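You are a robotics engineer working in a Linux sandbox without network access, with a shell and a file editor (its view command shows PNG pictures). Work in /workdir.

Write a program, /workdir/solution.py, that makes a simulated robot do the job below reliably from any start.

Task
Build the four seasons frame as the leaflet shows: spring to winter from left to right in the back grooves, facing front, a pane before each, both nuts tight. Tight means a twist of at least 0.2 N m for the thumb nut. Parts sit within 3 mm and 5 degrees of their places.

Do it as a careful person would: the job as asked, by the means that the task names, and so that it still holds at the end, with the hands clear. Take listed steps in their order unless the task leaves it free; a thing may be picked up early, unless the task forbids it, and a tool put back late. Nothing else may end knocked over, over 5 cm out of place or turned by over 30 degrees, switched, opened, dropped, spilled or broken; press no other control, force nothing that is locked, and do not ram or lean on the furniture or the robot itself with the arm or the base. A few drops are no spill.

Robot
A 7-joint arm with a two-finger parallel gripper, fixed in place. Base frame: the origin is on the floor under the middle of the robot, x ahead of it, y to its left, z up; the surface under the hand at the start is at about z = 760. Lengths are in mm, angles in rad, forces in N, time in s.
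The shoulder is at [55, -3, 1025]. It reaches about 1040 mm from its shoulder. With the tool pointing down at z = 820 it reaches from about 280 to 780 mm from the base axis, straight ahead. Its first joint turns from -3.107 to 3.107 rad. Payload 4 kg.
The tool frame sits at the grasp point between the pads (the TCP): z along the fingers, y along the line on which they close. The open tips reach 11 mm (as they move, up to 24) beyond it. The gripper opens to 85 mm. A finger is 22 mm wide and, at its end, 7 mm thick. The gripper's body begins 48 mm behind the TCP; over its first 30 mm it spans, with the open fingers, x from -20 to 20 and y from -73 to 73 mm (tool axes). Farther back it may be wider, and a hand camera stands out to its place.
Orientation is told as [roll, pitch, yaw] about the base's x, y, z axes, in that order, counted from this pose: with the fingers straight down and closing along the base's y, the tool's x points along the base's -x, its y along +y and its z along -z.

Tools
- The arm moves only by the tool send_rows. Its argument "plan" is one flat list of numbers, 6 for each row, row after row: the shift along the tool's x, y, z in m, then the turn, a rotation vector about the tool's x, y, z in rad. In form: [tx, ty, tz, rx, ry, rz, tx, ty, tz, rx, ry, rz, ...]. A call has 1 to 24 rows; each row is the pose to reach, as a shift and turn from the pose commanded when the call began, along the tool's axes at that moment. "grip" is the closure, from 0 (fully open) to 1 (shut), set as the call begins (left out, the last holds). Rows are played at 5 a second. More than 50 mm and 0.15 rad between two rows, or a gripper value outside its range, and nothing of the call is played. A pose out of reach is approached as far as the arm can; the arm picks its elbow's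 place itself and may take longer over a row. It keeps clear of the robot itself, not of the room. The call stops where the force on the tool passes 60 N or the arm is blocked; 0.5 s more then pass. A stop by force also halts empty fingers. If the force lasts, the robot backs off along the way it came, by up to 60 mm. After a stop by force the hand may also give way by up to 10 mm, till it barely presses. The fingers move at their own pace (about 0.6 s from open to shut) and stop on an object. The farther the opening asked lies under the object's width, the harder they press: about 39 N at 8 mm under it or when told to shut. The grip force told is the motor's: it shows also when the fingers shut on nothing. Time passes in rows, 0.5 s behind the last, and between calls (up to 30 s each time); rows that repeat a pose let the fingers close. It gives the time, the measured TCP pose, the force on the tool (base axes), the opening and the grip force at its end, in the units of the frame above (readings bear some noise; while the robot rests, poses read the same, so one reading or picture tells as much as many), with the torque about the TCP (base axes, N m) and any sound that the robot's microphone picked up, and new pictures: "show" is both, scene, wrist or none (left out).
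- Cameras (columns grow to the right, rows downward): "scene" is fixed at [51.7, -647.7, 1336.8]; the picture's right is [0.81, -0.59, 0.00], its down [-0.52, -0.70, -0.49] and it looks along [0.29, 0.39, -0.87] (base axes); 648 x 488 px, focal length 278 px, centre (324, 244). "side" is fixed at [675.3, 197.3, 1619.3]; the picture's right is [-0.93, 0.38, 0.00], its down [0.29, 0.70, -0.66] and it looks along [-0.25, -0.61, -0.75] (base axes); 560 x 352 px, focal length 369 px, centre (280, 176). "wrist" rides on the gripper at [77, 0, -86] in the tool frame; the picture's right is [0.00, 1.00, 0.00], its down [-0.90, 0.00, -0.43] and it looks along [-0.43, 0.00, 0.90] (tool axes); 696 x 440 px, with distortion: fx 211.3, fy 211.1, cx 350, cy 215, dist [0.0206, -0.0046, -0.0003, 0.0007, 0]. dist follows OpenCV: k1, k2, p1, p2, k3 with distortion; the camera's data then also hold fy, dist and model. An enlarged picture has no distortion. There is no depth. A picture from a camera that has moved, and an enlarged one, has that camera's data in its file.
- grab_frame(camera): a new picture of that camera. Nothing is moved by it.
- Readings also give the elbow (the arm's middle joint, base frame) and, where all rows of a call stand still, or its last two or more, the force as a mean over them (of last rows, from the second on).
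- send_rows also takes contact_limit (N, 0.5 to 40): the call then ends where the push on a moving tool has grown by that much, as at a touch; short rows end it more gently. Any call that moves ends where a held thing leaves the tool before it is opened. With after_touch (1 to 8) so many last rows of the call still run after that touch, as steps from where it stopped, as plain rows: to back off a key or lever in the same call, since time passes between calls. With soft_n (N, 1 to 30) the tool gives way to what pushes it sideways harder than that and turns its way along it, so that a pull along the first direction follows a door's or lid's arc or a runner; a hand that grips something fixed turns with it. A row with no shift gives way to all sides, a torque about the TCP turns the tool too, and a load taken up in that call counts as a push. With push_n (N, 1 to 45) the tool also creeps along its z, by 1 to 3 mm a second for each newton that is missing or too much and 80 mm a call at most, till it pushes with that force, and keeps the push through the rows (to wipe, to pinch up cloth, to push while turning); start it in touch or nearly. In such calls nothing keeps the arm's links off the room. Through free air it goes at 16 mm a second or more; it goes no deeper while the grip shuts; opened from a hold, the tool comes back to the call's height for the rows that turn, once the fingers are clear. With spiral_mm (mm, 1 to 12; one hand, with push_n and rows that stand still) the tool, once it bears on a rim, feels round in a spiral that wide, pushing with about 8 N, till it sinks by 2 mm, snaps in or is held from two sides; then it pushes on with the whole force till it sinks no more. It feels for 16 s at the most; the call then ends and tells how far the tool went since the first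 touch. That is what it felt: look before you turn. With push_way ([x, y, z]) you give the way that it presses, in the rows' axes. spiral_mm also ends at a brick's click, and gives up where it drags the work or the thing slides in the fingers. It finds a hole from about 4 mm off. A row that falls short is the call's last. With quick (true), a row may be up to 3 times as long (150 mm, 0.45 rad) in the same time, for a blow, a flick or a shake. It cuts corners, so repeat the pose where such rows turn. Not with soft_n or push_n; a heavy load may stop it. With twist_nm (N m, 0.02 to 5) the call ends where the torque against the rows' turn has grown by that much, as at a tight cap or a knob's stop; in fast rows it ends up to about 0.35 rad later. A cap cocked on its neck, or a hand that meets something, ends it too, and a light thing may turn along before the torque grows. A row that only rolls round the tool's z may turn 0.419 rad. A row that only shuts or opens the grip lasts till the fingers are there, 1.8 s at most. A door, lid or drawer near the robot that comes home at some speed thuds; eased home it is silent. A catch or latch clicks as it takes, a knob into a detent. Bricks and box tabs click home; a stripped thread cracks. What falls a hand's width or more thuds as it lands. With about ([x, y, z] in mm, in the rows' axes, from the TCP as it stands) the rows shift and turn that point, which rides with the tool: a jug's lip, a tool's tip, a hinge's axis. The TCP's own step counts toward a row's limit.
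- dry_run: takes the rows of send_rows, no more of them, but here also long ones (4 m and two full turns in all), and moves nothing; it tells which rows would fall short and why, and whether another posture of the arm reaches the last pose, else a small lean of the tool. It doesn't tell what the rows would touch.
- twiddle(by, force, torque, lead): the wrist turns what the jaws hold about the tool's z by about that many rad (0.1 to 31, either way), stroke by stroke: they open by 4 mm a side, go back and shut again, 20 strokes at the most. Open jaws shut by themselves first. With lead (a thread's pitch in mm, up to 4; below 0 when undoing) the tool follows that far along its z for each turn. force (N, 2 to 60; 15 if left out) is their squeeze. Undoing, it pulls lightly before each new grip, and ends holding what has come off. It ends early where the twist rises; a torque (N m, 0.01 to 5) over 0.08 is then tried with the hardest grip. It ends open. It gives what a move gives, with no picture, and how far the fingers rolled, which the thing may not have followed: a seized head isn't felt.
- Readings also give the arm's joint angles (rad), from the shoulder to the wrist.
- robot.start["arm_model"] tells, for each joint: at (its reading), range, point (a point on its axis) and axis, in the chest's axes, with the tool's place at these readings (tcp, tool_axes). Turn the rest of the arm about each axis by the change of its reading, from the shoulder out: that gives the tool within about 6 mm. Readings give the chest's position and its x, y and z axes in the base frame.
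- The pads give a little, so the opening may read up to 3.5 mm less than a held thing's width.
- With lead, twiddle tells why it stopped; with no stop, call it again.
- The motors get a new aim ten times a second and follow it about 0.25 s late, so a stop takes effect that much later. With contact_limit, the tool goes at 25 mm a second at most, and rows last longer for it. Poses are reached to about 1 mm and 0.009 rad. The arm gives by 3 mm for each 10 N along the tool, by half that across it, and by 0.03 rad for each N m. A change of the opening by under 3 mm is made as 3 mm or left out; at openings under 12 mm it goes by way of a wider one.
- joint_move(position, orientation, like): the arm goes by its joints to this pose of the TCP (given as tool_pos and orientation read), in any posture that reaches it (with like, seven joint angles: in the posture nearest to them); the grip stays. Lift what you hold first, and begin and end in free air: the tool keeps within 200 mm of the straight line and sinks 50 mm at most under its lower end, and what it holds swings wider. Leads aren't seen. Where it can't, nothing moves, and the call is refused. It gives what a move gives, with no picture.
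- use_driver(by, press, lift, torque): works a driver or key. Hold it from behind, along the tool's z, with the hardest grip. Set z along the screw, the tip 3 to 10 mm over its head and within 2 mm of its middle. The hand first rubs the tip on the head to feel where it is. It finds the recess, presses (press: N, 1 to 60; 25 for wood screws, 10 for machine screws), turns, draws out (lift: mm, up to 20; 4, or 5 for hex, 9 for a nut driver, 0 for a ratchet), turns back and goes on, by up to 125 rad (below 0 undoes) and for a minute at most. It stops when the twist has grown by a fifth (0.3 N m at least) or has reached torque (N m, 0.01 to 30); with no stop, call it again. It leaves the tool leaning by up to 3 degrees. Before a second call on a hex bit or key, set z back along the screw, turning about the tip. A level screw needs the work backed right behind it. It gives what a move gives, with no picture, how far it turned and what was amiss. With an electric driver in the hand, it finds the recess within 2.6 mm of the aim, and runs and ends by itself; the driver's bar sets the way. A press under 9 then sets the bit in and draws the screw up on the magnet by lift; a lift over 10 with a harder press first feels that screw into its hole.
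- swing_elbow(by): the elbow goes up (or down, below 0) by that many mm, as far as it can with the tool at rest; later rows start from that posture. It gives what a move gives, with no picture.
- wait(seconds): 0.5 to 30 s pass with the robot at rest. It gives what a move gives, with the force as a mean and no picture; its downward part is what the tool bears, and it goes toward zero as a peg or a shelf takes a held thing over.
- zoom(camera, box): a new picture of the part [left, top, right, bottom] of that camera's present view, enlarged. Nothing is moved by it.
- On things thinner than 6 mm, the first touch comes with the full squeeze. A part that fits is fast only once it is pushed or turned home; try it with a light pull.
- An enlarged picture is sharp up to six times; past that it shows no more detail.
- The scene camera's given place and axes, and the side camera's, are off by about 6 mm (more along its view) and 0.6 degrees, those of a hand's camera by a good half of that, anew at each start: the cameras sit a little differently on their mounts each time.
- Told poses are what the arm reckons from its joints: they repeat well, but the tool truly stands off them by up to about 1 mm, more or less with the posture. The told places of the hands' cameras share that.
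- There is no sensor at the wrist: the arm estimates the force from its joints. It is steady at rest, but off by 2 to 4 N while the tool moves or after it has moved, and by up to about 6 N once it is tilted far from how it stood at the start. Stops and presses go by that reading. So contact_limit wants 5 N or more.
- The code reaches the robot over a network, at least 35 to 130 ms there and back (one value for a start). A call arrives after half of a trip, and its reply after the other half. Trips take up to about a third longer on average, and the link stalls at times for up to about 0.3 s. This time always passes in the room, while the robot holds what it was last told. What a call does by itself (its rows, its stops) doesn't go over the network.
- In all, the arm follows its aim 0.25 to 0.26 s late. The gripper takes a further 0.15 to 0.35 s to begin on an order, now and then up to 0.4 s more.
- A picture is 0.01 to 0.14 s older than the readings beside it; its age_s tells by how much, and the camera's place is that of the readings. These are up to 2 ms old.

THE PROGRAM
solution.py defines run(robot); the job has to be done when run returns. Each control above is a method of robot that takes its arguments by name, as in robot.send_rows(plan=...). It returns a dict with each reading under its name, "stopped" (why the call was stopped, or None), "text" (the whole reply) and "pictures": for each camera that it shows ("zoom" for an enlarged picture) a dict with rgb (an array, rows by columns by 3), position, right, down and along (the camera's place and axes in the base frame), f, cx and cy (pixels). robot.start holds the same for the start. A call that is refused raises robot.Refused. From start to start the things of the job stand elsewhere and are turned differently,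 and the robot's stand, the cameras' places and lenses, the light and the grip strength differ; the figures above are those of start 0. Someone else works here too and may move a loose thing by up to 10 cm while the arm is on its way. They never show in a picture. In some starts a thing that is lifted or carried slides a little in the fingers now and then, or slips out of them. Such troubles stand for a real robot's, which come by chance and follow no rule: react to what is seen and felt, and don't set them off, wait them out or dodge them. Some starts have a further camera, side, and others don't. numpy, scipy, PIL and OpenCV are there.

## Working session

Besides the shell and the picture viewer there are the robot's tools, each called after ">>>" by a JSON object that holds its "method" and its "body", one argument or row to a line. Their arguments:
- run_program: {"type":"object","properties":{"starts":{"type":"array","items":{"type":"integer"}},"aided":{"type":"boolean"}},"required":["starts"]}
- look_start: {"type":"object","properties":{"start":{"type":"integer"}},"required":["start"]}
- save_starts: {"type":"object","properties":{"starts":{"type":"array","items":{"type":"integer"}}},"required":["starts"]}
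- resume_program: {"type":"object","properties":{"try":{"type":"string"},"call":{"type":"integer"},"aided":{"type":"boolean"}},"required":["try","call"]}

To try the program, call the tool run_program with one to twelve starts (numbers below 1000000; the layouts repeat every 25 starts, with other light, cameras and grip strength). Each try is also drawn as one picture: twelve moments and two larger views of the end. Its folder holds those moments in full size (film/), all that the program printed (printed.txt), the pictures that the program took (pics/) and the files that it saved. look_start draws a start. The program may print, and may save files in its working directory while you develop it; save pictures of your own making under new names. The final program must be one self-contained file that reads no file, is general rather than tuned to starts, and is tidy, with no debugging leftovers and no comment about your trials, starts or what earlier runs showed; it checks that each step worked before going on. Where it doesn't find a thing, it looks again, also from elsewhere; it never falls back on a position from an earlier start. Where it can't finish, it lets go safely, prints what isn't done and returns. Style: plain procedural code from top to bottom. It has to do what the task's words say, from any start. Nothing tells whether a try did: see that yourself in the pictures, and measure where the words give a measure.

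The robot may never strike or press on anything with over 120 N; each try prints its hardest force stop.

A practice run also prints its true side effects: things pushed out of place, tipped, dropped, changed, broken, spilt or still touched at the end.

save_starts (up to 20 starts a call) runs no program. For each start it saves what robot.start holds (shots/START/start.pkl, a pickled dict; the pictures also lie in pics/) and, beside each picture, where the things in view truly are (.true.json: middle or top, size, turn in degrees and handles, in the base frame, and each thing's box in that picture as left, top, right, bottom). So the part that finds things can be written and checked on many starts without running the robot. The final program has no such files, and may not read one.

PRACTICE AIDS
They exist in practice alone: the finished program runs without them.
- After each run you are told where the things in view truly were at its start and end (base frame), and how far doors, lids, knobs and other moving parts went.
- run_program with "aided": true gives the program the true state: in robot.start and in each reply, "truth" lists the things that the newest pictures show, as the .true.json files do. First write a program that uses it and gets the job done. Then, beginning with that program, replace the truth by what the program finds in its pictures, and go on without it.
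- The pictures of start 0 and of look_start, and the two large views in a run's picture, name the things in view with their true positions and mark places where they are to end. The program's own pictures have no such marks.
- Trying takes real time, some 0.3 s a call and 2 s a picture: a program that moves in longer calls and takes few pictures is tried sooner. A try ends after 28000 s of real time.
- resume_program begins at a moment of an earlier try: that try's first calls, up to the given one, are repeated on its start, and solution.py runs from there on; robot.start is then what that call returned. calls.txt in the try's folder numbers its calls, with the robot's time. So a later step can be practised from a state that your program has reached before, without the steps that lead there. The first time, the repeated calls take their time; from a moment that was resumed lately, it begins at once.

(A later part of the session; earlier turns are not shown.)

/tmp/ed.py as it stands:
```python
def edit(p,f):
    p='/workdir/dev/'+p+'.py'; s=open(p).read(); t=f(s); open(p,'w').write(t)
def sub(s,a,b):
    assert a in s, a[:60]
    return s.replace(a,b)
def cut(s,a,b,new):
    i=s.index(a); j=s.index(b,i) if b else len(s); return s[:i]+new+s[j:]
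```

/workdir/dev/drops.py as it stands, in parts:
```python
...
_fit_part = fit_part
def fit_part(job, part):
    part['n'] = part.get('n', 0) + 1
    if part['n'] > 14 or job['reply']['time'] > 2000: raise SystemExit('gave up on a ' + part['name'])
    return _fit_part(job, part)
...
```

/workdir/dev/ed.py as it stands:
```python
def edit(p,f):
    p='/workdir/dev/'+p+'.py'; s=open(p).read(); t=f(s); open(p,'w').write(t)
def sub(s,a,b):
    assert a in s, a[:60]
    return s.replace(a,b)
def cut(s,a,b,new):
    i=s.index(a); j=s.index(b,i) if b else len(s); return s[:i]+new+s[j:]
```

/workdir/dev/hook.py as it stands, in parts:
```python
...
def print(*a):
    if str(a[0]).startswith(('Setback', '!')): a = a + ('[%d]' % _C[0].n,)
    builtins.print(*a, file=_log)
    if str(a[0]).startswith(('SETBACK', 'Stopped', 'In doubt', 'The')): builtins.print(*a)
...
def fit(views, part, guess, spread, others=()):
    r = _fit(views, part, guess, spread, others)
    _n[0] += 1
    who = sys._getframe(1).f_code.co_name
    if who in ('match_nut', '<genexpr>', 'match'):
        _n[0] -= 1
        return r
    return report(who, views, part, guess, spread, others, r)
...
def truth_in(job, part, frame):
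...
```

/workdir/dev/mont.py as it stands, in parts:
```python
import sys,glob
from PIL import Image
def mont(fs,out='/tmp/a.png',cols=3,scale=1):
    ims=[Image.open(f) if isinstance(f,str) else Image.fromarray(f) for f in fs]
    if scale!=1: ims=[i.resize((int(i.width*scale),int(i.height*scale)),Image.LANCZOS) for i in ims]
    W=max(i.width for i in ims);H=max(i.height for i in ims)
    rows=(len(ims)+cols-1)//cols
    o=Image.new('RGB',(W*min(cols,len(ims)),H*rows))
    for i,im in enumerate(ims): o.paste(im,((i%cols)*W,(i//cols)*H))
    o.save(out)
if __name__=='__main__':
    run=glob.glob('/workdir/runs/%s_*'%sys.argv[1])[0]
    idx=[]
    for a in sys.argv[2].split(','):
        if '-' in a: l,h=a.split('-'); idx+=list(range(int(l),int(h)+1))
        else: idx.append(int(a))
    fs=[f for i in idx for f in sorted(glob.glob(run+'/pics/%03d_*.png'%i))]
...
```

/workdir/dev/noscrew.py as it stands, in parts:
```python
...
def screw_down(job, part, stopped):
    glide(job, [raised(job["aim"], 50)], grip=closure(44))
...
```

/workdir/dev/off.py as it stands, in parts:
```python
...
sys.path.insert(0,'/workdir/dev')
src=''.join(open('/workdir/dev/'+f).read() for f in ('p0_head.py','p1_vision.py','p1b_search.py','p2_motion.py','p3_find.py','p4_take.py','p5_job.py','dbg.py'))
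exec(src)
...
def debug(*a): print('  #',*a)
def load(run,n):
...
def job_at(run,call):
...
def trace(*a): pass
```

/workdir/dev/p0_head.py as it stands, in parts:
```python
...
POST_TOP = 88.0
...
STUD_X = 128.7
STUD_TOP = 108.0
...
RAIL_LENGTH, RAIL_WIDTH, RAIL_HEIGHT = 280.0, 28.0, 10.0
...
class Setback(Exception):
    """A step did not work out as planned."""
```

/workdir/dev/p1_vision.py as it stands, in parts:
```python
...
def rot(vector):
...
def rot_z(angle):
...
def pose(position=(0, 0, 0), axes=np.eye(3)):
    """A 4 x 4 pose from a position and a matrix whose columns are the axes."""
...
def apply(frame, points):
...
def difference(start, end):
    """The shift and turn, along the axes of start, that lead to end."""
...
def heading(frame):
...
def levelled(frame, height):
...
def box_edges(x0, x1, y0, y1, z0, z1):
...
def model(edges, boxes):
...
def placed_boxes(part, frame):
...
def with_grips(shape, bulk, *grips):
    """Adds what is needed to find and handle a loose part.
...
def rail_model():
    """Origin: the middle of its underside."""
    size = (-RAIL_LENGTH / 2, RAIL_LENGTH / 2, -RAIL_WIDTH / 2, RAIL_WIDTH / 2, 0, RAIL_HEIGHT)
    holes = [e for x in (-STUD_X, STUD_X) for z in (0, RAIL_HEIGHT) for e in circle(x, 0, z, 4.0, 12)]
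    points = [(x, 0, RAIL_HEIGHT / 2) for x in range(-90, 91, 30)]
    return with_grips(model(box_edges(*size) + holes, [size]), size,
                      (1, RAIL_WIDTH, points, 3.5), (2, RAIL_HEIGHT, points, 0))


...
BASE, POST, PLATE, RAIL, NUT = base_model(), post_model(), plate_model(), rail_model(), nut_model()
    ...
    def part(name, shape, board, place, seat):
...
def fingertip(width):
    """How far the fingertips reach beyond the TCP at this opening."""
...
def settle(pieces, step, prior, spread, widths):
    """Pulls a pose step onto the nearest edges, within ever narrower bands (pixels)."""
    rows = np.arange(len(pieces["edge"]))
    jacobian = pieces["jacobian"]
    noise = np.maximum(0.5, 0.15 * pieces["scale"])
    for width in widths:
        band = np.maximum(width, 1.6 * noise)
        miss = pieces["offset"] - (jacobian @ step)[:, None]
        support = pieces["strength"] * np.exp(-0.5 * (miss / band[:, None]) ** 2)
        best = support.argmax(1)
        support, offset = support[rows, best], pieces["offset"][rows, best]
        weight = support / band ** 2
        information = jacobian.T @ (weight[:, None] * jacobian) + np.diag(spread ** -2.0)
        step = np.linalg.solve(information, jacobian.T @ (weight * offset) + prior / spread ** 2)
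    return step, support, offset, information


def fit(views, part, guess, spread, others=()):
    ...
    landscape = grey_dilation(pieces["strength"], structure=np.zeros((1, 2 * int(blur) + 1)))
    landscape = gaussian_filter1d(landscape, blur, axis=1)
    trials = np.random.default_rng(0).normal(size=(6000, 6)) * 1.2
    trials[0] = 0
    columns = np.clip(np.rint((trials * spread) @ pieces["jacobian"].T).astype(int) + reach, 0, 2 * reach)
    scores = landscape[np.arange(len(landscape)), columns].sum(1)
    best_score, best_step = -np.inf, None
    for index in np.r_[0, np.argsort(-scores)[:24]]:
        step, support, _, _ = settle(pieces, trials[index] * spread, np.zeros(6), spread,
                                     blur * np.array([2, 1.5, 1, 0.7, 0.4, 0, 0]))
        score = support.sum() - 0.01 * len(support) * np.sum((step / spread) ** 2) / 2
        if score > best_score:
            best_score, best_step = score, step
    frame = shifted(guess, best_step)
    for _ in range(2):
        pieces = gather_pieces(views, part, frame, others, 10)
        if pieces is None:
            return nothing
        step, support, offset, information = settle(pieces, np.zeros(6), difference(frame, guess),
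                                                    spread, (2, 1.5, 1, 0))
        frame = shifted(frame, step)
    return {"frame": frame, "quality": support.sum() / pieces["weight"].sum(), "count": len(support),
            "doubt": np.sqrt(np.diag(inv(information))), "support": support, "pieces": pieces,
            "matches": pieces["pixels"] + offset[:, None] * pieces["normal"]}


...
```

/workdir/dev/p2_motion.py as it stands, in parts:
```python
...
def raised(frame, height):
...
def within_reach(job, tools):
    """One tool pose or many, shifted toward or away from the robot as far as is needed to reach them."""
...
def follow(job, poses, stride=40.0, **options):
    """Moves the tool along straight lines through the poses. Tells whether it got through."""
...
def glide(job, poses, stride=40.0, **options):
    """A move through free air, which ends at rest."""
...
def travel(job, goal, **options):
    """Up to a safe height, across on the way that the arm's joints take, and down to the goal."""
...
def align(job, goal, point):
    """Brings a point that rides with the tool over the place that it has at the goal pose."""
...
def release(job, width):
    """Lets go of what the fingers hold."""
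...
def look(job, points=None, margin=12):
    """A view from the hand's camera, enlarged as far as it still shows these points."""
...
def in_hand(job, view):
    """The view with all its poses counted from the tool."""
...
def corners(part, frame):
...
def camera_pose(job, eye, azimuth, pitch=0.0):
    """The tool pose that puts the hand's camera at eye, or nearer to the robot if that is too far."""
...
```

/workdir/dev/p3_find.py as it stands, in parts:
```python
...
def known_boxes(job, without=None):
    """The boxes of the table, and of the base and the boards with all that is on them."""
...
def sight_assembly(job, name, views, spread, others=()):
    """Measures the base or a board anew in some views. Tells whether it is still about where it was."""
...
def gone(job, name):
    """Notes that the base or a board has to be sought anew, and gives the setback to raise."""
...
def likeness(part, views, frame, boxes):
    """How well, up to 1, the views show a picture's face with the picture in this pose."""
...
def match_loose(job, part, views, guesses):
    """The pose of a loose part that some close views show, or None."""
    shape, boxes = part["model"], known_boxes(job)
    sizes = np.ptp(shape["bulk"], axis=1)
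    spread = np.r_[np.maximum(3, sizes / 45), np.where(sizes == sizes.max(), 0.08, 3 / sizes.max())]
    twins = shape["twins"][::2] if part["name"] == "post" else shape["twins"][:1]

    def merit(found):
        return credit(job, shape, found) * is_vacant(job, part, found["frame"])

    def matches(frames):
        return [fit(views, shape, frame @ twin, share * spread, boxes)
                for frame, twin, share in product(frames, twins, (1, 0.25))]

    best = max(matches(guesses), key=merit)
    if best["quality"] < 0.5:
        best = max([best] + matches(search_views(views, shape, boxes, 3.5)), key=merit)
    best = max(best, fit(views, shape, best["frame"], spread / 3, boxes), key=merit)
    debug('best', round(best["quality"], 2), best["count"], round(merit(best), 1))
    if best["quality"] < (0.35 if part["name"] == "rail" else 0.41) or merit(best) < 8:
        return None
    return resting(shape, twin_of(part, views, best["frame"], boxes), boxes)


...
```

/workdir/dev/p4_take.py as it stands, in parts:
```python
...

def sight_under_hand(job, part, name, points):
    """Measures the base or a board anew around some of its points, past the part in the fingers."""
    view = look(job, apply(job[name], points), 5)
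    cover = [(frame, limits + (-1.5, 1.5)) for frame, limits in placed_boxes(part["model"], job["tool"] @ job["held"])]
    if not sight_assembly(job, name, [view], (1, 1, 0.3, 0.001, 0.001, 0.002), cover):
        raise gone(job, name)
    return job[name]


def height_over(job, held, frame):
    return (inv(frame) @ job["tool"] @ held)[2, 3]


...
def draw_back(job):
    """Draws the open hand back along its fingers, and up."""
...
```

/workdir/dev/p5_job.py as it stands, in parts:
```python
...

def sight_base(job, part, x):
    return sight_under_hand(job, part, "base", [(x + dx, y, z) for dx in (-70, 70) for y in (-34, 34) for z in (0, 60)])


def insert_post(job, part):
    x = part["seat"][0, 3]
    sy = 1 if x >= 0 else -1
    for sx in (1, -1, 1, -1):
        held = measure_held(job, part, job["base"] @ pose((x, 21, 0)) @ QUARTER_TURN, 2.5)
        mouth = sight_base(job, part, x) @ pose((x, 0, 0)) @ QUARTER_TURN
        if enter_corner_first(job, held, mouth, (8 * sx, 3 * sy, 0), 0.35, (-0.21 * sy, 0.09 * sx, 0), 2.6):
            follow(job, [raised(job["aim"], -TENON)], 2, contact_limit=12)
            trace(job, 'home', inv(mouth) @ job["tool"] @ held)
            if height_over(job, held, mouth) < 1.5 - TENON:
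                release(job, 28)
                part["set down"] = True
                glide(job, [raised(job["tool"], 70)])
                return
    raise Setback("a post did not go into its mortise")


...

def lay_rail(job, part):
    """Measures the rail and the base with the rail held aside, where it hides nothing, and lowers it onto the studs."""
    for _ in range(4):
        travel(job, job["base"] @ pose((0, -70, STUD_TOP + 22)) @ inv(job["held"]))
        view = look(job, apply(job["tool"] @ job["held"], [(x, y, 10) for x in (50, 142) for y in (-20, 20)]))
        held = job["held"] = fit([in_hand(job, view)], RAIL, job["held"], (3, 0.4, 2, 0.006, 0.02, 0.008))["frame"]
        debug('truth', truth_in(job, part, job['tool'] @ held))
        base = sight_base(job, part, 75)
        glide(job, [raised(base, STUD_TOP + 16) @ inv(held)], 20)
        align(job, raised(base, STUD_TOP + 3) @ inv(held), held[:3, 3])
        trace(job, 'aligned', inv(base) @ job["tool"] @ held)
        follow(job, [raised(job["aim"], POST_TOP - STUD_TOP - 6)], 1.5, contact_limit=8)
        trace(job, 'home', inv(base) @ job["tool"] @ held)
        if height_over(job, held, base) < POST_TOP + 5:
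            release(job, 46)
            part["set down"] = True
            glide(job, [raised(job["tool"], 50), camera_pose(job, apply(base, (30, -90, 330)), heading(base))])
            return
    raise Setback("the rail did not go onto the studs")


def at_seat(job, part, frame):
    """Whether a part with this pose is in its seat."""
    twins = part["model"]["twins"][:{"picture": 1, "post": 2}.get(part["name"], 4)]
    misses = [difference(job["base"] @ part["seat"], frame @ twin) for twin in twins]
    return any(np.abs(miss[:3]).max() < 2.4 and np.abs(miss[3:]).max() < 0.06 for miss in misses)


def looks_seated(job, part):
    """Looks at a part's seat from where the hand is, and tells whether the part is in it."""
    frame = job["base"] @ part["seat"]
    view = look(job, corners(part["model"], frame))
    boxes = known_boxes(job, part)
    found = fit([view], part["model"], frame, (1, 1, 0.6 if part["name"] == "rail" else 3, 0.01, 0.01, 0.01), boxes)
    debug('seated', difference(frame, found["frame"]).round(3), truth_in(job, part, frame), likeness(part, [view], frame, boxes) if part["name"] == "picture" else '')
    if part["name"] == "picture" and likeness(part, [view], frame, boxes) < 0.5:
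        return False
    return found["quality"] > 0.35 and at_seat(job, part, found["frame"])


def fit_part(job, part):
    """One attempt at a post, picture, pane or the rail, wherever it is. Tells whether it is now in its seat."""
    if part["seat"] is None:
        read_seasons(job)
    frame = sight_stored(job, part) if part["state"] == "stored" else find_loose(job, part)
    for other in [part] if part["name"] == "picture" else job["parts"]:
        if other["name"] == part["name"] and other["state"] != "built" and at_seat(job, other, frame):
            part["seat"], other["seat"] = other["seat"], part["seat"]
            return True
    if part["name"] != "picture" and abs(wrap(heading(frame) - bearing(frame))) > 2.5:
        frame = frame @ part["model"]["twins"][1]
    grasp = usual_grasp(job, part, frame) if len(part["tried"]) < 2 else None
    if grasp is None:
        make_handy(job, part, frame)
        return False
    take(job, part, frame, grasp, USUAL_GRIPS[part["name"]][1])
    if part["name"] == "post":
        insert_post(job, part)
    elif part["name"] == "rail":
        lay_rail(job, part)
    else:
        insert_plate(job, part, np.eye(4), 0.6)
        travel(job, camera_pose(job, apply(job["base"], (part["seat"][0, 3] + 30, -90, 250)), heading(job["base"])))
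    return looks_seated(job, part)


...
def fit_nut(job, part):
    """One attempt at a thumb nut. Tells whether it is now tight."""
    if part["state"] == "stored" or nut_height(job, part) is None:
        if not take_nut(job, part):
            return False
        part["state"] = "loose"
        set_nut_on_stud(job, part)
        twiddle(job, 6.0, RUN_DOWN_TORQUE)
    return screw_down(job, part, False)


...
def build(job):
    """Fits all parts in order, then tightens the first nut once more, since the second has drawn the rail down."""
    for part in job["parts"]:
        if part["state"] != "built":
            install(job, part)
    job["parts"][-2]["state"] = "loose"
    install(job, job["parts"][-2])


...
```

```bash
cd /workdir && for s in 308; do awk '/bbbbbbbbbbbsss/{p=1} p' runs/028_start$s/log.txt | grep -A8 -B1 'lay_rail' | grep -E 'gripped|lay_rail|truth|sight_ass|aligned|home|looks_seated' | sed -E 's/ +/ /g; s/\[ /[/g' | cut -c1-130 | head -42; done; for s in 300 301 302 303 304 305 306 307 309 310 311; do awk '/bbbbbbbbbbbsss/{p=1} p' runs/028_start$s/log.txt | grep -E 'lay_rail|looks_seated|sight_stored|home' | sed -E 's/ +/ /g; s/\[ /[/g; s/fit[0-9]+ //; s/n=([0-9]+) .* d /n=\1 /' | tr '\n' ' ' | cut -c1-270; echo; done
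```

```text
 gripped t=512 [-39. 0.6 22. -175.6 0.2 0.1] F [-2.1, 0.8, 0.1] w 27.9
 fit130 lay_rail q=0.70 n=34 [-38.6 -0. 23.2] yaw -0.5 lean 179.5 d [0.4 0. -1.2 -0. 0.6 0.5]
 # truth ('top rail', array([-0. , -0.7, 1.4]), -135.0, 0)
 fit131 sight_assembly q=0.52 n=152 [365.5 -399.6 779.7] yaw -135.2 lean 0.1 d [-0.1 0.5 -0.3 0. 0.1 -0.1]
 aligned t=520 [-0.1 0. 111.7 -0.1 0.3 -0. ] F [-1.7, 0.7, 1.3] w 27.9
 home t=524 [0.3 -0. 94.3 -0.1 0.2 0.2] F [-1.3, 1.3, 0.6] w 27.9
 fit132 lay_rail q=0.56 n=34 [-39. -0.1 24.5] yaw -0.0 lean 177.5 d [-0.5 0. -1.3 0. 2. -0.4]
 # truth ('top rail', array([0.9, 0.2, 6.1]), -136.0, 4)
 fit133 sight_assembly q=0.48 n=165 [365.5 -399.6 779.8] yaw -135.2 lean 0.1 d [-0.1 -0. -0.2 0. 0.1 -0. ]
 aligned t=529 [0.1 0.4 110.9 0.3 -0.2 -0.4] F [-1.7, -0.2, -0.3] w 27.9
 home t=533 [-0.1 0.2 91.4 -0. 0.1 -0.3] F [-3.4, -0.8, -0.4] w 27.9
 fit134 looks_seated q=0.46 n=52 [368.3 -402.6 868.5] yaw -137.0 lean 1.0 d [0.1 4.1 0.5 -0.1 1. -1.8]
 gripped t=613 [-37.7 0.2 21.8 -175.7 0.2 -0.2] F [-1.1, 0.4, 2.4] w 27.9
 fit198 lay_rail q=0.76 n=34 [-38.1 -0. 23. ] yaw -0.5 lean 179.5 d [-0.4 0. -1.2 -0. 0.3 0.5]
 # truth ('top rail', array([-0.4, -0.2, 0.9]), 45.0, 0)
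 fit199 sight_assembly q=0.51 n=153 [365.7 -399.6 779.8] yaw -135.3 lean 0.1 d [-0.1 0.2 -0.2 0. 0.1 -0. ]
 aligned t=622 [-0.4 -0. 110.4 0.1 -0.2 -0.2] F [-2.7, 1.6, -2.2] w 27.9
 home t=626 [-0. 0.2 93.1 0.1 0.3 -0.1] F [-0.8, 0.5, 2.7] w 27.9
 fit200 lay_rail q=0.59 n=34 [-38.2 0.2 23.6] yaw -0.2 lean 177.4 d [-0.1 -0.2 -0.7 0. 2.1 -0.3]
 # truth ('top rail', array([0. , 0.3, 6. ]), 44.0, 4)
 fit201 sight_assembly q=0.48 n=164 [365.6 -399.3 779.9] yaw -135.3 lean 0.1 d [-0.1 -0.3 -0.1 0. 0.1 -0. ]
 aligned t=630 [-0.5 -0.3 111.6 -0.1 -0. 0.1] F [-1.4, 0.5, 0.1] w 27.9
 home t=635 [0. -0.1 90.5 -0.2 0.1 0.1] F [-1.0, 0.2, 1.1] w 27.9
 fit202 looks_seated q=0.50 n=51 [368.3 -402.2 868.5] yaw -136.6 lean 0.9 d [0.1 4. 0.5 -0.1 0.9 -1.3]
 gripped t=722 [-38.6 -0. 21.5 -180. 0.1 0.4] F [-1.3, 1.5, 2.0] w 27.9
 fit266 lay_rail q=0.70 n=35 [-38.6 -0.1 21.9] yaw -0.1 lean 179.4 d [0. 0.1 -0.4 -0. 0.8 0.1]
 # truth ('top rail', array([0.3, -0.3, 0.1]), 45.0, 0)
 fit267 sight_assembly q=0.49 n=151 [365.8 -399.4 779.9] yaw -135.4 lean 0.1 d [-0.1 0.2 -0.1 0. 0.1 -0. ]
 aligned t=730 [0.5 -0.1 110.3 -0.2 -0.2 -0.3] F [-2.3, -0.7, 0.5] w 27.9
 home t=734 [0.3 -0.2 93.8 -0.2 0.1 -0.3] F [-1.0, 0.2, 2.7] w 27.9
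 fit268 lay_rail q=0.59 n=34 [-39.4 0.1 23.3] yaw -0.2 lean 177.1 d [-0.8 -0.3 -1.4 0. 2.3 0.1]
 # truth ('top rail', array([1.2, -0.1, 5.9]), 45.0, 4)
 fit269 sight_assembly q=0.46 n=165 [365.8 -399.2 779.8] yaw -135.4 lean 0.1 d [-0.2 -0.2 -0.2 0. 0.1 0. ]
 aligned t=738 [-0.3 0.2 111.6 0.2 -0.2 0.2] F [-1.6, 1.1, 0.4] w 27.9
 home t=742 [-0.4 0.2 85.8 0.2 -0.5 0.3] F [0.4, 1.3, 2.2] w 27.9
 fit270 looks_seated q=0.34 n=53 [365.4 -398.8 867.4] yaw -135.1 lean 0.3 d [0. -0.6 -0.6 -0.3 -0.2 0.3]
 gripped t=825 [-37.7 0.6 20.8 -176.2 0.1 -0.3] F [-1.2, 0.4, 0.7] w 27.9
 fit334 lay_rail q=0.71 n=35 [-37.9 0.2 22.1] yaw -0.4 lean 179.5 d [-0.3 -0.2 -1.4 0. 0.4 0.4]
 # truth ('top rail', array([0.2, -0.4, 0.9]), -135.0, 1)
 fit335 sight_assembly q=0.48 n=152 [365.6 -399.3 779.8] yaw -135.4 lean 0.1 d [0.3 -0. -0.2 0. 0.1 -0. ]
 aligned t=833 [-0. -0.1 110.9 0.2 0. 0. ] F [-1.7, -1.3, 0.0] w 27.9
 home t=837 [-0.1 0.2 93.7 0. 0.3 0.1] F [-3.8, 1.0, -0.3] w 27.9
 sight_stored q=0.68 n=53 [0.4 -0.1 -0.1 -0. -0.1 -0. ]  lay_rail q=0.73 n=34 [1.4 -0.2 -1.5 0. 0.6 0.3]  home t=468 [-0. -0.1 86.3 0. 0.1 0.1] F [-0.8, -0.3, 1.9] w 28.1  looks_seated q=0.46 n=54 [-0. -1. -0.9 -0.2 0.2 -0.1] 

 sight_stored q=0.49 n=55 [0.2 -0.2 -0.1 -0.2 -0. -0.1]  lay_rail q=0.67 n=34 [1. -0.1 -0.6 -0. 0.6 -0.1]  home t=444 [0.2 0.5 86.9 0.2 0.4 -0. ] F [0.7, 0.1, 1.6] w 28.1  looks_seated q=0.44 n=55 [-0. 0.4 -0.6 -0.2 0.2 0.1] 

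 sight_stored q=0.32 n=55 [-0.1 -0.4 -0.2 0.4 -0. -0. ]  lay_rail q=0.70 n=35 [0.5 -0. -1.9 0. 0.4 -0.1]  home t=474 [0. 0.5 85.9 0.3 0.3 -0. ] F [-0.5, -1.5, -0.2] w 28.1  looks_seated q=0.36 n=55 [-0. -0.1 -0.6 -0.1 0.1 -0.1] 

 sight_stored q=0.40 n=51 [0.2 0.4 -0. 0.2 -0. 0. ]  lay_rail q=0.74 n=35 [-0.1 -0.3 -0.3 -0. 0.4 0.3]  home t=478 [-0.4 0.4 87.6 0.2 0.3 0.2] F [-2.0, 0.0, 3.8] w 28.1  looks_seated q=0.38 n=56 [-0. 0.7 -0.7 -0.3 0.1 0.2] 

 sight_stored q=0.49 n=52 [0.3 0.2 -0.2 0.2 -0. 0.1]  lay_rail q=0.69 n=34 [0.6 0.1 -0.7 0. 0.6 -0.3]  home t=456 [0. 0.3 86.8 -0.1 0.1 -0.1] F [1.6, 1.1, 2.0] w 28.1  looks_seated q=0.41 n=52 [-0. 0.4 -0.6 -0.2 0.2 0. ] 

 sight_stored q=0.37 n=55 [0.1 -0.2 -0.1 0.4 -0. -0.1]  lay_rail q=0.76 n=35 [0.3 0.3 -0.7 -0. 0.7 -0.1]  home t=446 [0.2 -0.2 86.7 -0.1 0.2 -0. ] F [0.6, 2.0, 2.1] w 28.1  looks_seated q=0.34 n=53 [-0. -0.1 -0.7 -0.3 0.2 0.1]  lay_rail q=0.73 n=35 [-0.1 0.3 -0.1 -0. 0.

 sight_stored q=0.41 n=62 [-0.7 -0.2 -0.2 0.6 0.1 -0.1]  lay_rail q=0.67 n=34 [0.3 0.3 -1.9 -0. 0.4 0.4]  home t=472 [-0.6 -0.3 85.7 0.1 0.1 0.3] F [1.6, 0.9, -1.0] w 28.0  looks_seated q=0.36 n=55 [-0. -0.4 -0.7 -0.3 0.3 -0.3] 

 sight_stored q=0.28 n=55 [-0.2 -0. -0.2 0.1 -0. 0. ]  lay_rail q=0.71 n=34 [0.9 0.4 -0.6 -0. 0.6 0.4]  home t=491 [-0.2 0.5 85.8 0.1 0.2 0.1] F [0.7, 0.1, 2.7] w 27.9  looks_seated q=0.39 n=54 [-0. 0.2 -0.6 -0.2 0.2 -0.1] 

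 sight_stored q=0.34 n=53 [0.2 -0.3 -0.1 0.4 -0. 0. ]  lay_rail q=0.36 n=35 [0. 0.1 1.3 -0. -1.2 0.2]  home t=460 [0.7 0.5 100.9 0. 0.1 0.8] F [-2.4, 1.0, 3.0] w 28.4  lay_rail q=0.48 n=35 [0.1 0.2 -1.6 -0. -0. 0.3]  home t=468 [-0. -0.4 102.2 -0.1 0.3 0.1] F [-2.6, 3.5

 sight_stored q=0.46 n=51 [0.4 -0. -0.2 0.7 -0.1 0. ]  lay_rail q=0.71 n=35 [0.6 0.5 0.2 -0.1 -0.9 -0.2]  home t=447 [0.6 -0.2 90.7 0. 0.6 -0. ] F [0.9, -0.2, 2.5] w 28.1  looks_seated q=0.45 n=55 [0. -0.9 -0.9 -0.3 0.1 0.3] 

 sight_stored q=0.55 n=53 [0.4 -0.1 -0.2 0.5 -0.1 0. ]  lay_rail q=0.75 n=34 [1.5 -0.3 -0.7 0. 0.4 0.1]  home t=474 [0.3 0.7 87. -0.1 0.3 0.1] F [0.6, 0.6, 4.5] w 28.0  looks_seated q=0.51 n=52 [-0. 0.9 -0.5 -0.3 0.1 0. ] 
```

```bash
cd /workdir && awk '/bbbbbbbbbbbsss/{p=1} p' runs/028_start309/log.txt | grep -E 'gripped|lay_rail|truth|aligned|home|looks_seated' | sed -E 's/ +/ /g; s/\[ /[/g' | cut -c1-130 | head -15; n=$(grep -m1 lay_rail runs/028_start309/log.txt | awk '{print $1}'); python3 - $n <<'E'
import sys; sys.path.insert(0,'dev')
from mont import mont
r='runs/028_start308/'
mont([r+'fit270_0.jpg',r+'fit134_0.jpg',r+'fit266_0.jpg',r+'fit268_0.jpg','runs/028_start309/%s_0.jpg'%sys.argv[1],r+'fit267_0.jpg'],'/tmp/a.png',2,1)
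E
```

```text
 gripped t=446 [-38. 0.5 21.4 -179.6 0.2 -0.1] F [-2.7, 2.2, 4.3] w 27.9
 fit072 lay_rail q=0.36 n=35 [-38. -0.1 20.2] yaw -0.2 lean 178.9 d [0. 0.1 1.3 -0. -1.2 0.2]
 # truth ('top rail', array([1.5, -0.6, -18. ]), -135.0, 13)
 aligned t=457 [0. 0.6 110.6 -0.2 0.3 0.5] F [-4.7, 2.1, 2.2] w 28.4
 home t=460 [0.7 0.5 100.9 0. 0.1 0.8] F [-2.4, 1.0, 3.0] w 28.4
 fit074 lay_rail q=0.48 n=35 [-37.8 -0.3 21.7] yaw -0.5 lean 178.8 d [0.1 0.2 -1.6 -0. -0. 0.3]
 # truth ('top rail', array([-0. , -0.7, -13.6]), -136.0, 7)
 aligned t=466 [-0.4 0.1 111. -0.2 0.4 0.2] F [-4.0, 3.8, 2.2] w 28.4
 home t=468 [-0. -0.4 102.2 -0.1 0.3 0.1] F [-2.6, 3.5, 3.5] w 28.4
 fit076 lay_rail q=0.60 n=36 [-37.7 -0.4 27.6] yaw -0.2 lean 179.1 d [-0. 0.1 -5.9 0.1 2.1 -0.4]
 # truth ('top rail', array([-0.4, -1.2, -3.7]), -136.0, 5)
 aligned t=474 [-0.2 0.1 110.6 0.2 0.2 -0.4] F [0.0, 0.8, 3.3] w 27.9
 home t=477 [0.9 0.3 97.4 0.2 -0. -0.4] F [-0.6, -0.3, 2.8] w 27.9
 fit078 lay_rail q=0.72 n=34 [-38.5 -0.4 30.2] yaw 0.1 lean 176.2 d [-0.7 -0. -2.6 0. 2.9 -0.3]
 # truth ('top rail', array([-0.2, -0.2, 3.7]), -135.0, 4)
```

View /tmp/a.png

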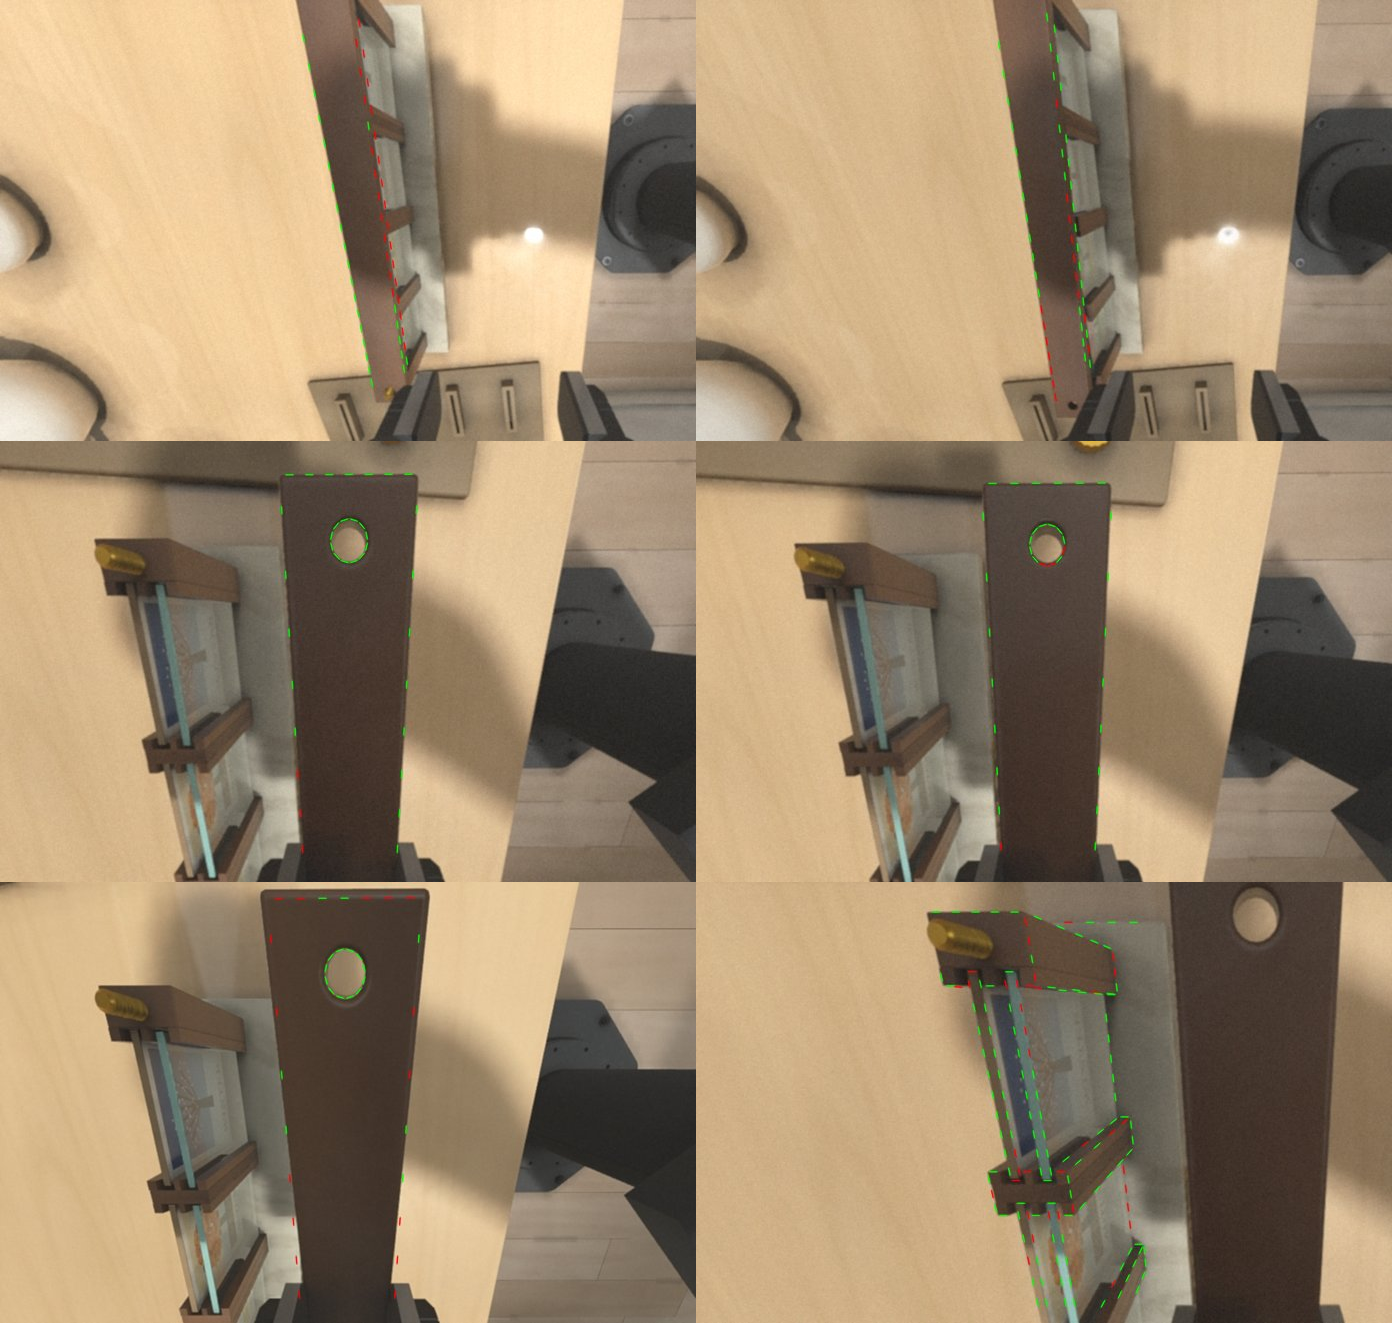

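```bash
cd /workdir
cat > /tmp/q.py <<'E'
exec(open('/workdir/dev/off.py').read())
for s in (308,300,303,305,309):
    D=[];seen=set()
    for f in sorted(glob.glob('runs/028_start%d/fit0*.pkl'%s))[16:75]:
        d=pickle.load(open(f,'rb'))
        for v in d['views']:
            D.append(inv(v['boxes'][0][0])@v['frame'])
    job=job_at('028_start%d'%s,sorted(int(x.split('_')[-1][:-4]) for x in glob.glob('runs/028_start%d/state_*'%s))[3])
    M=job['mount']@job['correction']
    E=np.array([difference(np.eye(4),x@inv(M)) for x in D])*[1,1,1,57.3,57.3,57.3]
    print(s,'mean',E.mean(0).round(2),'sd',E.std(0).round(2),'corr',(difference(np.eye(4),M@inv(job['mount']))*[1,1,1,57.3,57.3,57.3]).round(2))
E
python3 /tmp/q.py; grep -E 'sight_assembly.* 7(79|80)\.[0-9 ]+\] yaw -13[45]|calib' runs/028_start308/log.txt | head -24 | sed -E 's/ +/ /g' | cut -c1-120
```

```text
308 mean [-0.1  -0.44  0.15  0.03  0.04 -0.03] sd [0.14 0.16 0.2  0.06 0.06 0.03] corr [ 0.69  0.97 -1.87 -0.15 -0.13  0.05]
300 mean [ 0.16  0.02  0.01 -0.04 -0.06 -0.01] sd [0.19 0.18 0.15 0.03 0.04 0.03] corr [ 4.95  0.63 -2.23 -0.17  0.27  0.27]
303 mean [-0.2  -0.25 -0.21  0.03 -0.04  0.06] sd [0.15 0.19 0.2  0.05 0.04 0.04] corr [ 2.17  0.31  4.97 -0.21  0.06 -0.08]
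305 mean [ 0.14  0.15  0.15 -0.02  0.02  0.03] sd [0.15 0.16 0.18 0.03 0.04 0.04] corr [ 0.64  2.32  0.52 -0.35 -0.2   0.1 ]
309 mean [ 0.21  0.2   0.22 -0.02  0.06 -0.05] sd [0.18 0.17 0.17 0.05 0.04 0.04] corr [-1.38  1.71  7.44  0.02 -0.33 -0.11]
 fit007 calibrate q=0.59 n=152 [ 366.1 -398.1 777.9] yaw -134.9 lean 0.3 d [ 0.6 -1. -2.1 0.2 0.2 -0.1]
 fit008 calibrate q=0.54 n=88 [ 363.6 -398.4 778.2] yaw -134.9 lean 0.1 d [ 2.6 -2.6 -1.8 -0. -0.1 -0.1]
 fit009 calibrate q=0.59 n=157 [ 365.7 -397.5 778.4] yaw -134.9 lean 0.5 d [ 0.5 -1.7 -1.6 0.4 0.2 -0.1]
 fit010 calibrate q=0.59 n=78 [ 366.2 -400. 778.2] yaw -134.9 lean 0.3 d [ 1.9 0.4 -1.8 0.3 -0. -0.1]
 fit011 calibrate q=0.57 n=92 [ 365.4 -400.5 777.9] yaw -134.9 lean 0.2 d [ 2.9 0.2 -2.1 0.2 -0.1 -0. ]
 fit012 calibrate q=0.57 n=88 [ 365.9 -400.6 778. ] yaw -134.8 lean 0.2 d [ 2.5 0.6 -2. 0.2 0.1 -0. ]
 fit013 calibrate q=0.55 n=98 [ 366.6 -399.6 778.5] yaw -134.9 lean 0.3 d [ 1.3 0.4 -1.5 0.3 0. -0.1]
 # calib [ 0.8124 -0.0673 -1.9126 -0.0023 0.0019 0.002 ] [ 365.0972287 -399.17574005 780. ] -134.9303905623944
 fit017 sight_assembly q=0.63 n=92 [ 365. -399.6 779.6] yaw -134.9 lean 0.0 d [ 0.4 0.2 -0.4 0. 0. 0. ]
 fit022 sight_assembly q=0.67 n=93 [ 364.8 -399.2 779.9] yaw -134.9 lean 0.0 d [-0.2 -0.4 -0.1 0. 0. 0. ]
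 fit027 sight_assembly q=0.63 n=153 [ 364.9 -399.1 779.5] yaw -134.9 lean 0.1 d [-0.1 -0.1 -0.5 0. 0.1 -0. ]
 fit033 sight_assembly q=0.61 n=53 [ 365. -399.4 779.8] yaw -135.0 lean 0.1 d [ 0.1 0.4 -0.2 0.1 0. -0. ]
 fit038 sight_assembly q=0.55 n=82 [ 364.7 -399.4 779.9] yaw -134.9 lean 0.1 d [ 0.2 -0.2 -0.1 0.1 0. 0. ]
 fit040 sight_assembly q=0.59 n=88 [ 365. -399.7 779.8] yaw -135.0 lean 0.1 d [-0. 0.4 -0.2 0. 0.1 -0.1]
 fit045 sight_assembly q=0.51 n=68 [ 365.1 -399.6 779.8] yaw -134.8 lean 0.0 d [-0.1 0. -0.2 -0. 0. 0.2]
 fit050 sight_assembly q=0.55 n=102 [ 365.1 -399.5 779.9] yaw -134.9 lean 0.0 d [-0. -0.1 -0.1 -0. 0. -0. ]
 fit055 sight_assembly q=0.57 n=97 [ 365.1 -399.3 779.9] yaw -135.0 lean 0.1 d [-0.1 -0.2 -0.1 -0. 0.1 -0.1]
 fit060 sight_assembly q=0.45 n=133 [ 365. -399.5 780. ] yaw -135.0 lean 0.0 d [ 0.2 0.1 -0. -0. 0. -0. ]
 fit065 sight_assembly q=0.47 n=85 [ 365.1 -399.8 780. ] yaw -134.9 lean 0.0 d [ 0.1 0.3 -0. -0. -0. 0.2]
 fit070 sight_assembly q=0.46 n=85 [ 365.4 -399.6 779.9] yaw -134.7 lean 0.0 d [-0.4 0.1 -0.1 -0. -0. 0.1]
 fit074 sight_assembly q=0.49 n=182 [ 365. -399.4 780.8] yaw -135.1 lean 0.0 d [ 0.2 -0.4 0.8 0. -0. -0.4]
 fit131 sight_assembly q=0.52 n=152 [ 365.5 -399.6 779.7] yaw -135.2 lean 0.1 d [-0.1 0.5 -0.3 0. 0.1 -0.1]
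 fit133 sight_assembly q=0.48 n=165 [ 365.5 -399.6 779.8] yaw -135.2 lean 0.1 d [-0.1 -0. -0.2 0. 0.1 -0. ]
 fit199 sight_assembly q=0.51 n=153 [ 365.7 -399.6 779.8] yaw -135.3 lean 0.1 d [-0.1 0.2 -0.2 0. 0.1 -0. ]
```

```bash
cd /workdir && grep -n "sight_under_hand\|sight_base" dev/p*.py dev/x_*.py dev/noscrew.py; cat dev/noscrew.py; cat dev/resume.py; cat > /tmp/e.py <<'E'
exec(open('/workdir/dev/ed.py').read())
def f(s):
    s=sub(s,'''    """Origin: the middle of its underside."""''','''    """Origin: the middle of its underside. It is so dark that only a share of its edges shows."""''')
    s=sub(s,'''with_grips(model(box_edges(*size) + holes, [size]), size,''','''with_grips(dict(model(box_edges(*size) + holes, [size]), clarity=0.78), size,''')
    s=sub(s,'''    return {"frame": frame, "quality": support.sum() / pieces["weight"].sum(), "count": len(support),
            "doubt": np.sqrt(np.diag(inv(information))), "support": support, "pieces": pieces,
''','''    quality = support.sum() / pieces["weight"].sum() / part.get("clarity", 1)
    return {"frame": frame, "quality": quality, "count": len(support), "support": support, "pieces": pieces,
''')
    s=sub(s,'return step, support, offset, information','return step, support, offset')
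    s=sub(s,'''        step, support, _, _ = settle(pieces, trials[index] * spread, np.zeros(6), spread,
                                     blur''','''        step, support, _ = settle(pieces, trials[index] * spread, np.zeros(6), spread,
                                  blur''')
    s=sub(s,'''        step, support, offset, information = settle(pieces, np.zeros(6), difference(frame, guess),
                                                    spread, (2, 1.5, 1, 0))''','''        step, support, offset = settle(pieces, np.zeros(6), difference(frame, guess), spread, (2, 1.5, 1, 0))''')
    return s
edit('p1_vision',f)
edit('p3_find',lambda s:sub(s,'(0.35 if part["name"] == "rail" else 0.41)','0.41'))
edit('p4_take',lambda s:cut(s,'def sight_under_hand','def height_over',''))
def f(s):
    s=cut(s,'def sight_base','def insert_post','''def view_base(job, part, x):
    """A view of a stretch of the base, past the part in the fingers."""
    view = look(job, apply(job["base"], list(product((x - 70, x + 70), (-34, 34), (0, 60)))), 5)
    cover = [(frame, limits + (-1.5, 1.5)) for frame, limits in placed_boxes(part["model"], job["tool"] @ job["held"])]
    return dict(view, boxes=view["boxes"] + cover)


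def sight_base(job, part, x):
    """Measures the base anew where the part in the fingers is to go."""
    if not sight_assembly(job, "base", [view_base(job, part, x)], (1, 1, 0.3, 0.001, 0.001, 0.002)):
        raise gone(job, "base")
    return job["base"]


''')
    s=cut(s,'def lay_rail','def at_seat','''def sight_studs(job, part):
    """Measures the base by both its ends, with the rail held aside where it hides nothing."""
    views = []
    for shift, x in ((-190, -85), (0, 75)):
        travel(job, within_reach(job, job["base"] @ pose((shift, -70, STUD_TOP + 30)) @ inv(job["held"])))
        views.append(view_base(job, part, x))
    found = fit(views, BASE, job["base"], (1, 1, 0.3, 0.001, 0.001, 0.008), known_boxes(job))
    if found["quality"] < 0.3:
        raise gone(job, "base")
    job["base"] = levelled(found["frame"], job["base"][2, 3])
    return job["base"]


def measure_rail(job):
    """Finds how the rail sits in the fingers, in which it may have slid or swung."""
    view = in_hand(job, look(job, apply(job["tool"], list(product((12, 108), (-20, 20), (-5, 12))))))
    pads = pose((0, 0, fingertip(RAIL_WIDTH) - 8))
    guesses = [pads @ pose(axes=rot((0, swing, 0))) @ inv(pads) @ job["held"] for swing in np.linspace(-0.3, 0.3, 21)]
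    fits = [fit([view], RAIL, guess, (3, 0.6, 1, 0.004, 0.012, 0.001)) for guess in guesses]
    job["held"] = max(fits, key=evidence)["frame"]
    debug('rail', difference(np.eye(4), job["held"] @ pose(axes=rot((np.pi, 0, 0)))).round(3), truth_in(job, job["part"], job['tool'] @ job["held"]))
    return job["held"]


def lay_rail(job, part):
    """Lowers the rail onto the studs. If its hidden end misses, it is tried a little to either side."""
    stud = pose((STUD_X, 0, STUD_TOP))
    for turn in (0, 0.007, -0.007, 0, 0.012, -0.012):
        base = sight_studs(job, part)
        held = measure_rail(job)
        over = base @ stud @ pose((0, 0, STUD_TOP), rot_z(turn)) @ inv(stud) @ inv(held)
        glide(job, [raised(over, 30)], 20)
        align(job, raised(over, 5), held[:3, 3])
        trace(job, 'aligned', inv(base) @ job["tool"] @ held)
        follow(job, [raised(job["aim"], POST_TOP - STUD_TOP - 8)], 1.5, contact_limit=8)
        trace(job, 'home', inv(base) @ job["tool"] @ held)
        if height_over(job, held, base) < POST_TOP + 3.5:
            release(job, 46)
            part["set down"] = True
            draw_back(job)
            return
    raise Setback("the rail did not go onto the studs")


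''')
    s=cut(s,'def looks_seated','def fit_part','''def looks_seated(job, part):
    """Looks at a part's seat and tells whether the part is in it."""
    base, spread = job["base"], (1, 1, 3, 0.01, 0.01, 0.01)
    if part["model"] is PLATE:
        travel(job, camera_pose(job, apply(base, (part["seat"][0, 3] + 30, -90, 250)), heading(base)))
    elif part["model"] is RAIL:
        travel(job, camera_pose(job, apply(base, (0, -8, 290)), heading(base) + np.pi / 2, 0.4))
        spread = (1.5, 2, 6, 0.01, 0.05, 0.012)
    frame, boxes = base @ part["seat"], known_boxes(job, part)
    view = look(job, corners(part["model"], frame))
    found = fit([view], part["model"], frame, spread, boxes)
    debug('seated', difference(frame, found["frame"]).round(3), truth_in(job, part, frame), likeness(part, [view], frame, boxes) if part["name"] == "picture" else '')
    if part["name"] == "picture" and likeness(part, [view], frame, boxes) < 0.5:
        return False
    return found["quality"] > 0.35 and at_seat(job, part, found["frame"])


''')
    s=sub(s,'''        travel(job, camera_pose(job, apply(job["base"], (part["seat"][0, 3] + 30, -90, 250)), heading(job["base"])))
    return looks''','    return looks')
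    s=sub(s,'''    return screw_down(job, part, False)''','''    return screw_down(job, part, part["state"] == "built")''')
    s=sub(s,'''    job["parts"][-2]["state"] = "loose"
''','')
    return s
edit('p5_job',f)
E
python3 /tmp/e.py; cat > /tmp/q.py <<'E'
exec(open('/workdir/dev/off.py').read())
import re
for d in sorted(glob.glob('runs/028_*')):
    L=open(d+'/log.txt').read().split('\n'); k=0
    for i,l in enumerate(L):
        m=re.search(r'fit(\d+) lay_rail',l)
        if m and k<4:
            k+=1
            D=load(d[5:],int(m[1])); pads=pose((0,0,fingertip(28)-8))
            G=[pads@pose(axes=rot((0,s,0)))@inv(pads)@D['guess'] for s in np.linspace(-.3,.3,21)]
            F=[fit(D['views'],RAIL,g,(3,.6,1,.004,.012,.001)) for g in G]; f=max(F,key=evidence)
            print(d[-3:],m[1],(difference(np.eye(4),f['frame']@pose(axes=rot((np.pi,0,0))))*[1,1,1,57.3,57.3,57.3]).round(1),'q %.2f'%f['quality'],re.sub(' +',' ',L[i+1][22:]))
E
python3 /tmp/q.py; grep -h 'looks_seated' runs/028_*/log.txt | awk '{print $3}' | sort | uniq -c | head -12 | tr '\n' ' '; grep -h 'sight_stored' runs/028_*/log.txt | awk '{print $3}' | sort | uniq -c | head -12 | tr '\n' ' '
```

```text
dev/p4_take.py:104:def sight_under_hand(job, part, name, points):
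dev/p5_job.py:5:def sight_base(job, part, x):
dev/p5_job.py:6:    return sight_under_hand(job, part, "base", [(x + dx, y, z) for dx in (-70, 70) for y in (-34, 34) for z in (0, 60)])
dev/p5_job.py:14:        mouth = sight_base(job, part, x) @ pose((x, 0, 0)) @ QUARTER_TURN
dev/p5_job.py:32:        base = sight_base(job, part, x)
dev/p5_job.py:56:        base = sight_base(job, part, 75)
dev/p5_job.py:173:        sight_base(job, part, part["seat"][0, 3] - 20)


def twiddle(job, angle, torque, **options):
    set_opening(job, 40)
def screw_down(job, part, stopped):
    glide(job, [raised(job["aim"], 50)], grip=closure(44))
    return True
import sys,glob,base64,subprocess,os
run=glob.glob('/workdir/runs/%s*'%sys.argv[1])[0]
subprocess.run(['bash','/workdir/dev/build.sh']+sys.argv[3:],check=True)
d=open(run+'/state_%s.pkl'%sys.argv[2],'rb').read()
open('/workdir/solution.py','a').write('\nRESUME = %r\n'%base64.b64encode(d))
print(os.path.basename(run),sys.argv[2])
300 075 [-35.8  -0.2  16.5  -0.   -9.6  -0. ] q 0.86  array([-0.7, 0. , 1.4]), -135.0, 0)
301 072 [-35.7   0.1  14.8  -0.  -14.5   0. ] q 0.84  array([-1.7, 0. , 0.7]), -135.0, 0)
302 074 [-36.9   0.2  23.6   0.    0.3   0. ] q 0.87  array([-0.7, 0.6, 1.8]), -135.0, 0)
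303 072 [-37.8  -0.1  17.8  -0.   -5.   -0. ] q 0.88  array([-0.8, -0.2, 0.3]), -135.0, 1)
304 072 [-37.2   0.3  18.7   0.   -6.5   0. ] q 0.80  array([0.1, 0.4, 0.9]), -135.0, 0)
305 072 [-38.5  -0.3  22.3   0.   -0.6   0. ] q 0.97  array([-0.9, -0.2, 1.2]), -135.0, 0)
305 138 [-38.5  -0.5  19.7  -0.   -1.8  -0. ] q 0.98  array([-0.3, -0.2, 0.6]), 45.0, 0)
305 204 [-37.7  -0.5  19.9  -0.   -1.8  -0. ] q 0.96  array([-0.5, -0.2, 0.2]), -134.0, 0)
305 270 [-37.9  -0.1  22.    0.   -0.5   0. ] q 0.99  array([ 0.1, -0.2, 2. ]), -135.0, 0)
306 072 [-38.2  -1.   20.2  -0.   -1.7  -0. ] q 0.84  array([-0.1, -0.2, 1.6]), -134.0, 0)
307 128 [-36.9  -1.1  20.5  -0.   -1.4  -0. ] q 0.83  array([-1.2, 0.3, 1.8]), -135.0, 1)
308 130 [-38.7  -0.9  18.7  -0.   -2.6  -0. ] q 0.85  array([-0. , -0.7, 1.4]), -135.0, 0)
308 132 [-38.9   0.6  21.4   0.   -4.3  -0.4] q 0.62  array([0.9, 0.2, 6.1]), -136.0, 4)
308 198 [-38.2  -0.9  18.4  -0.   -2.6  -0. ] q 0.82  array([-0.4, -0.2, 0.9]), 45.0, 0)
308 200 [-37.9   0.6  21.1   0.   -4.2  -0.5] q 0.78  array([0. , 0.3, 6. ]), 44.0, 4)
309 072 [-36.5  -0.4  30.4  -0.    8.4  -0. ] q 0.70  array([ 1.5, -0.6, -18. ]), -135.0, 13)
309 074 [-37.7  -1.2  24.7  -0.    2.8  -0.2] q 0.69  array([ -0. , -0.7, -13.6]), -136.0, 7)
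309 076 [-38.8   0.9  20.    0.   -2.7  -0.5] q 0.51  array([-0.4, -1.2, -3.7]), -136.0, 5)
309 078 [-37.9   0.1  25.3   0.1  -6.5  -0.1] q 0.87  array([-0.2, -0.2, 3.7]), -135.0, 4)
310 072 [-37.4  -0.1  26.   -0.    2.2   0. ] q 0.91  array([-0.2, -0. , -3.9]), -135.0, 4)
311 077 [-35.8   0.1  19.4  -0.   -6.4  -0. ] q 0.92  array([-0.6, 0.6, 0.7]), -135.0, 0)
      1 q=0.32       3 q=0.33       3 q=0.34       1 q=0.35       2 q=0.36       2 q=0.38       1 q=0.39       1 q=0.41       1 q=0.44       2 q=0.45       2 q=0.46       1 q=0.47       1 q=0.28       1 q=0.32       1 q=0.34       1 q=0.37       2 q=0.40       1 q=0.41       1 q=0.46       2 q=0.49       1 q=0.55       1 q=0.59       2 q=0.61       5 q=0.63 
```

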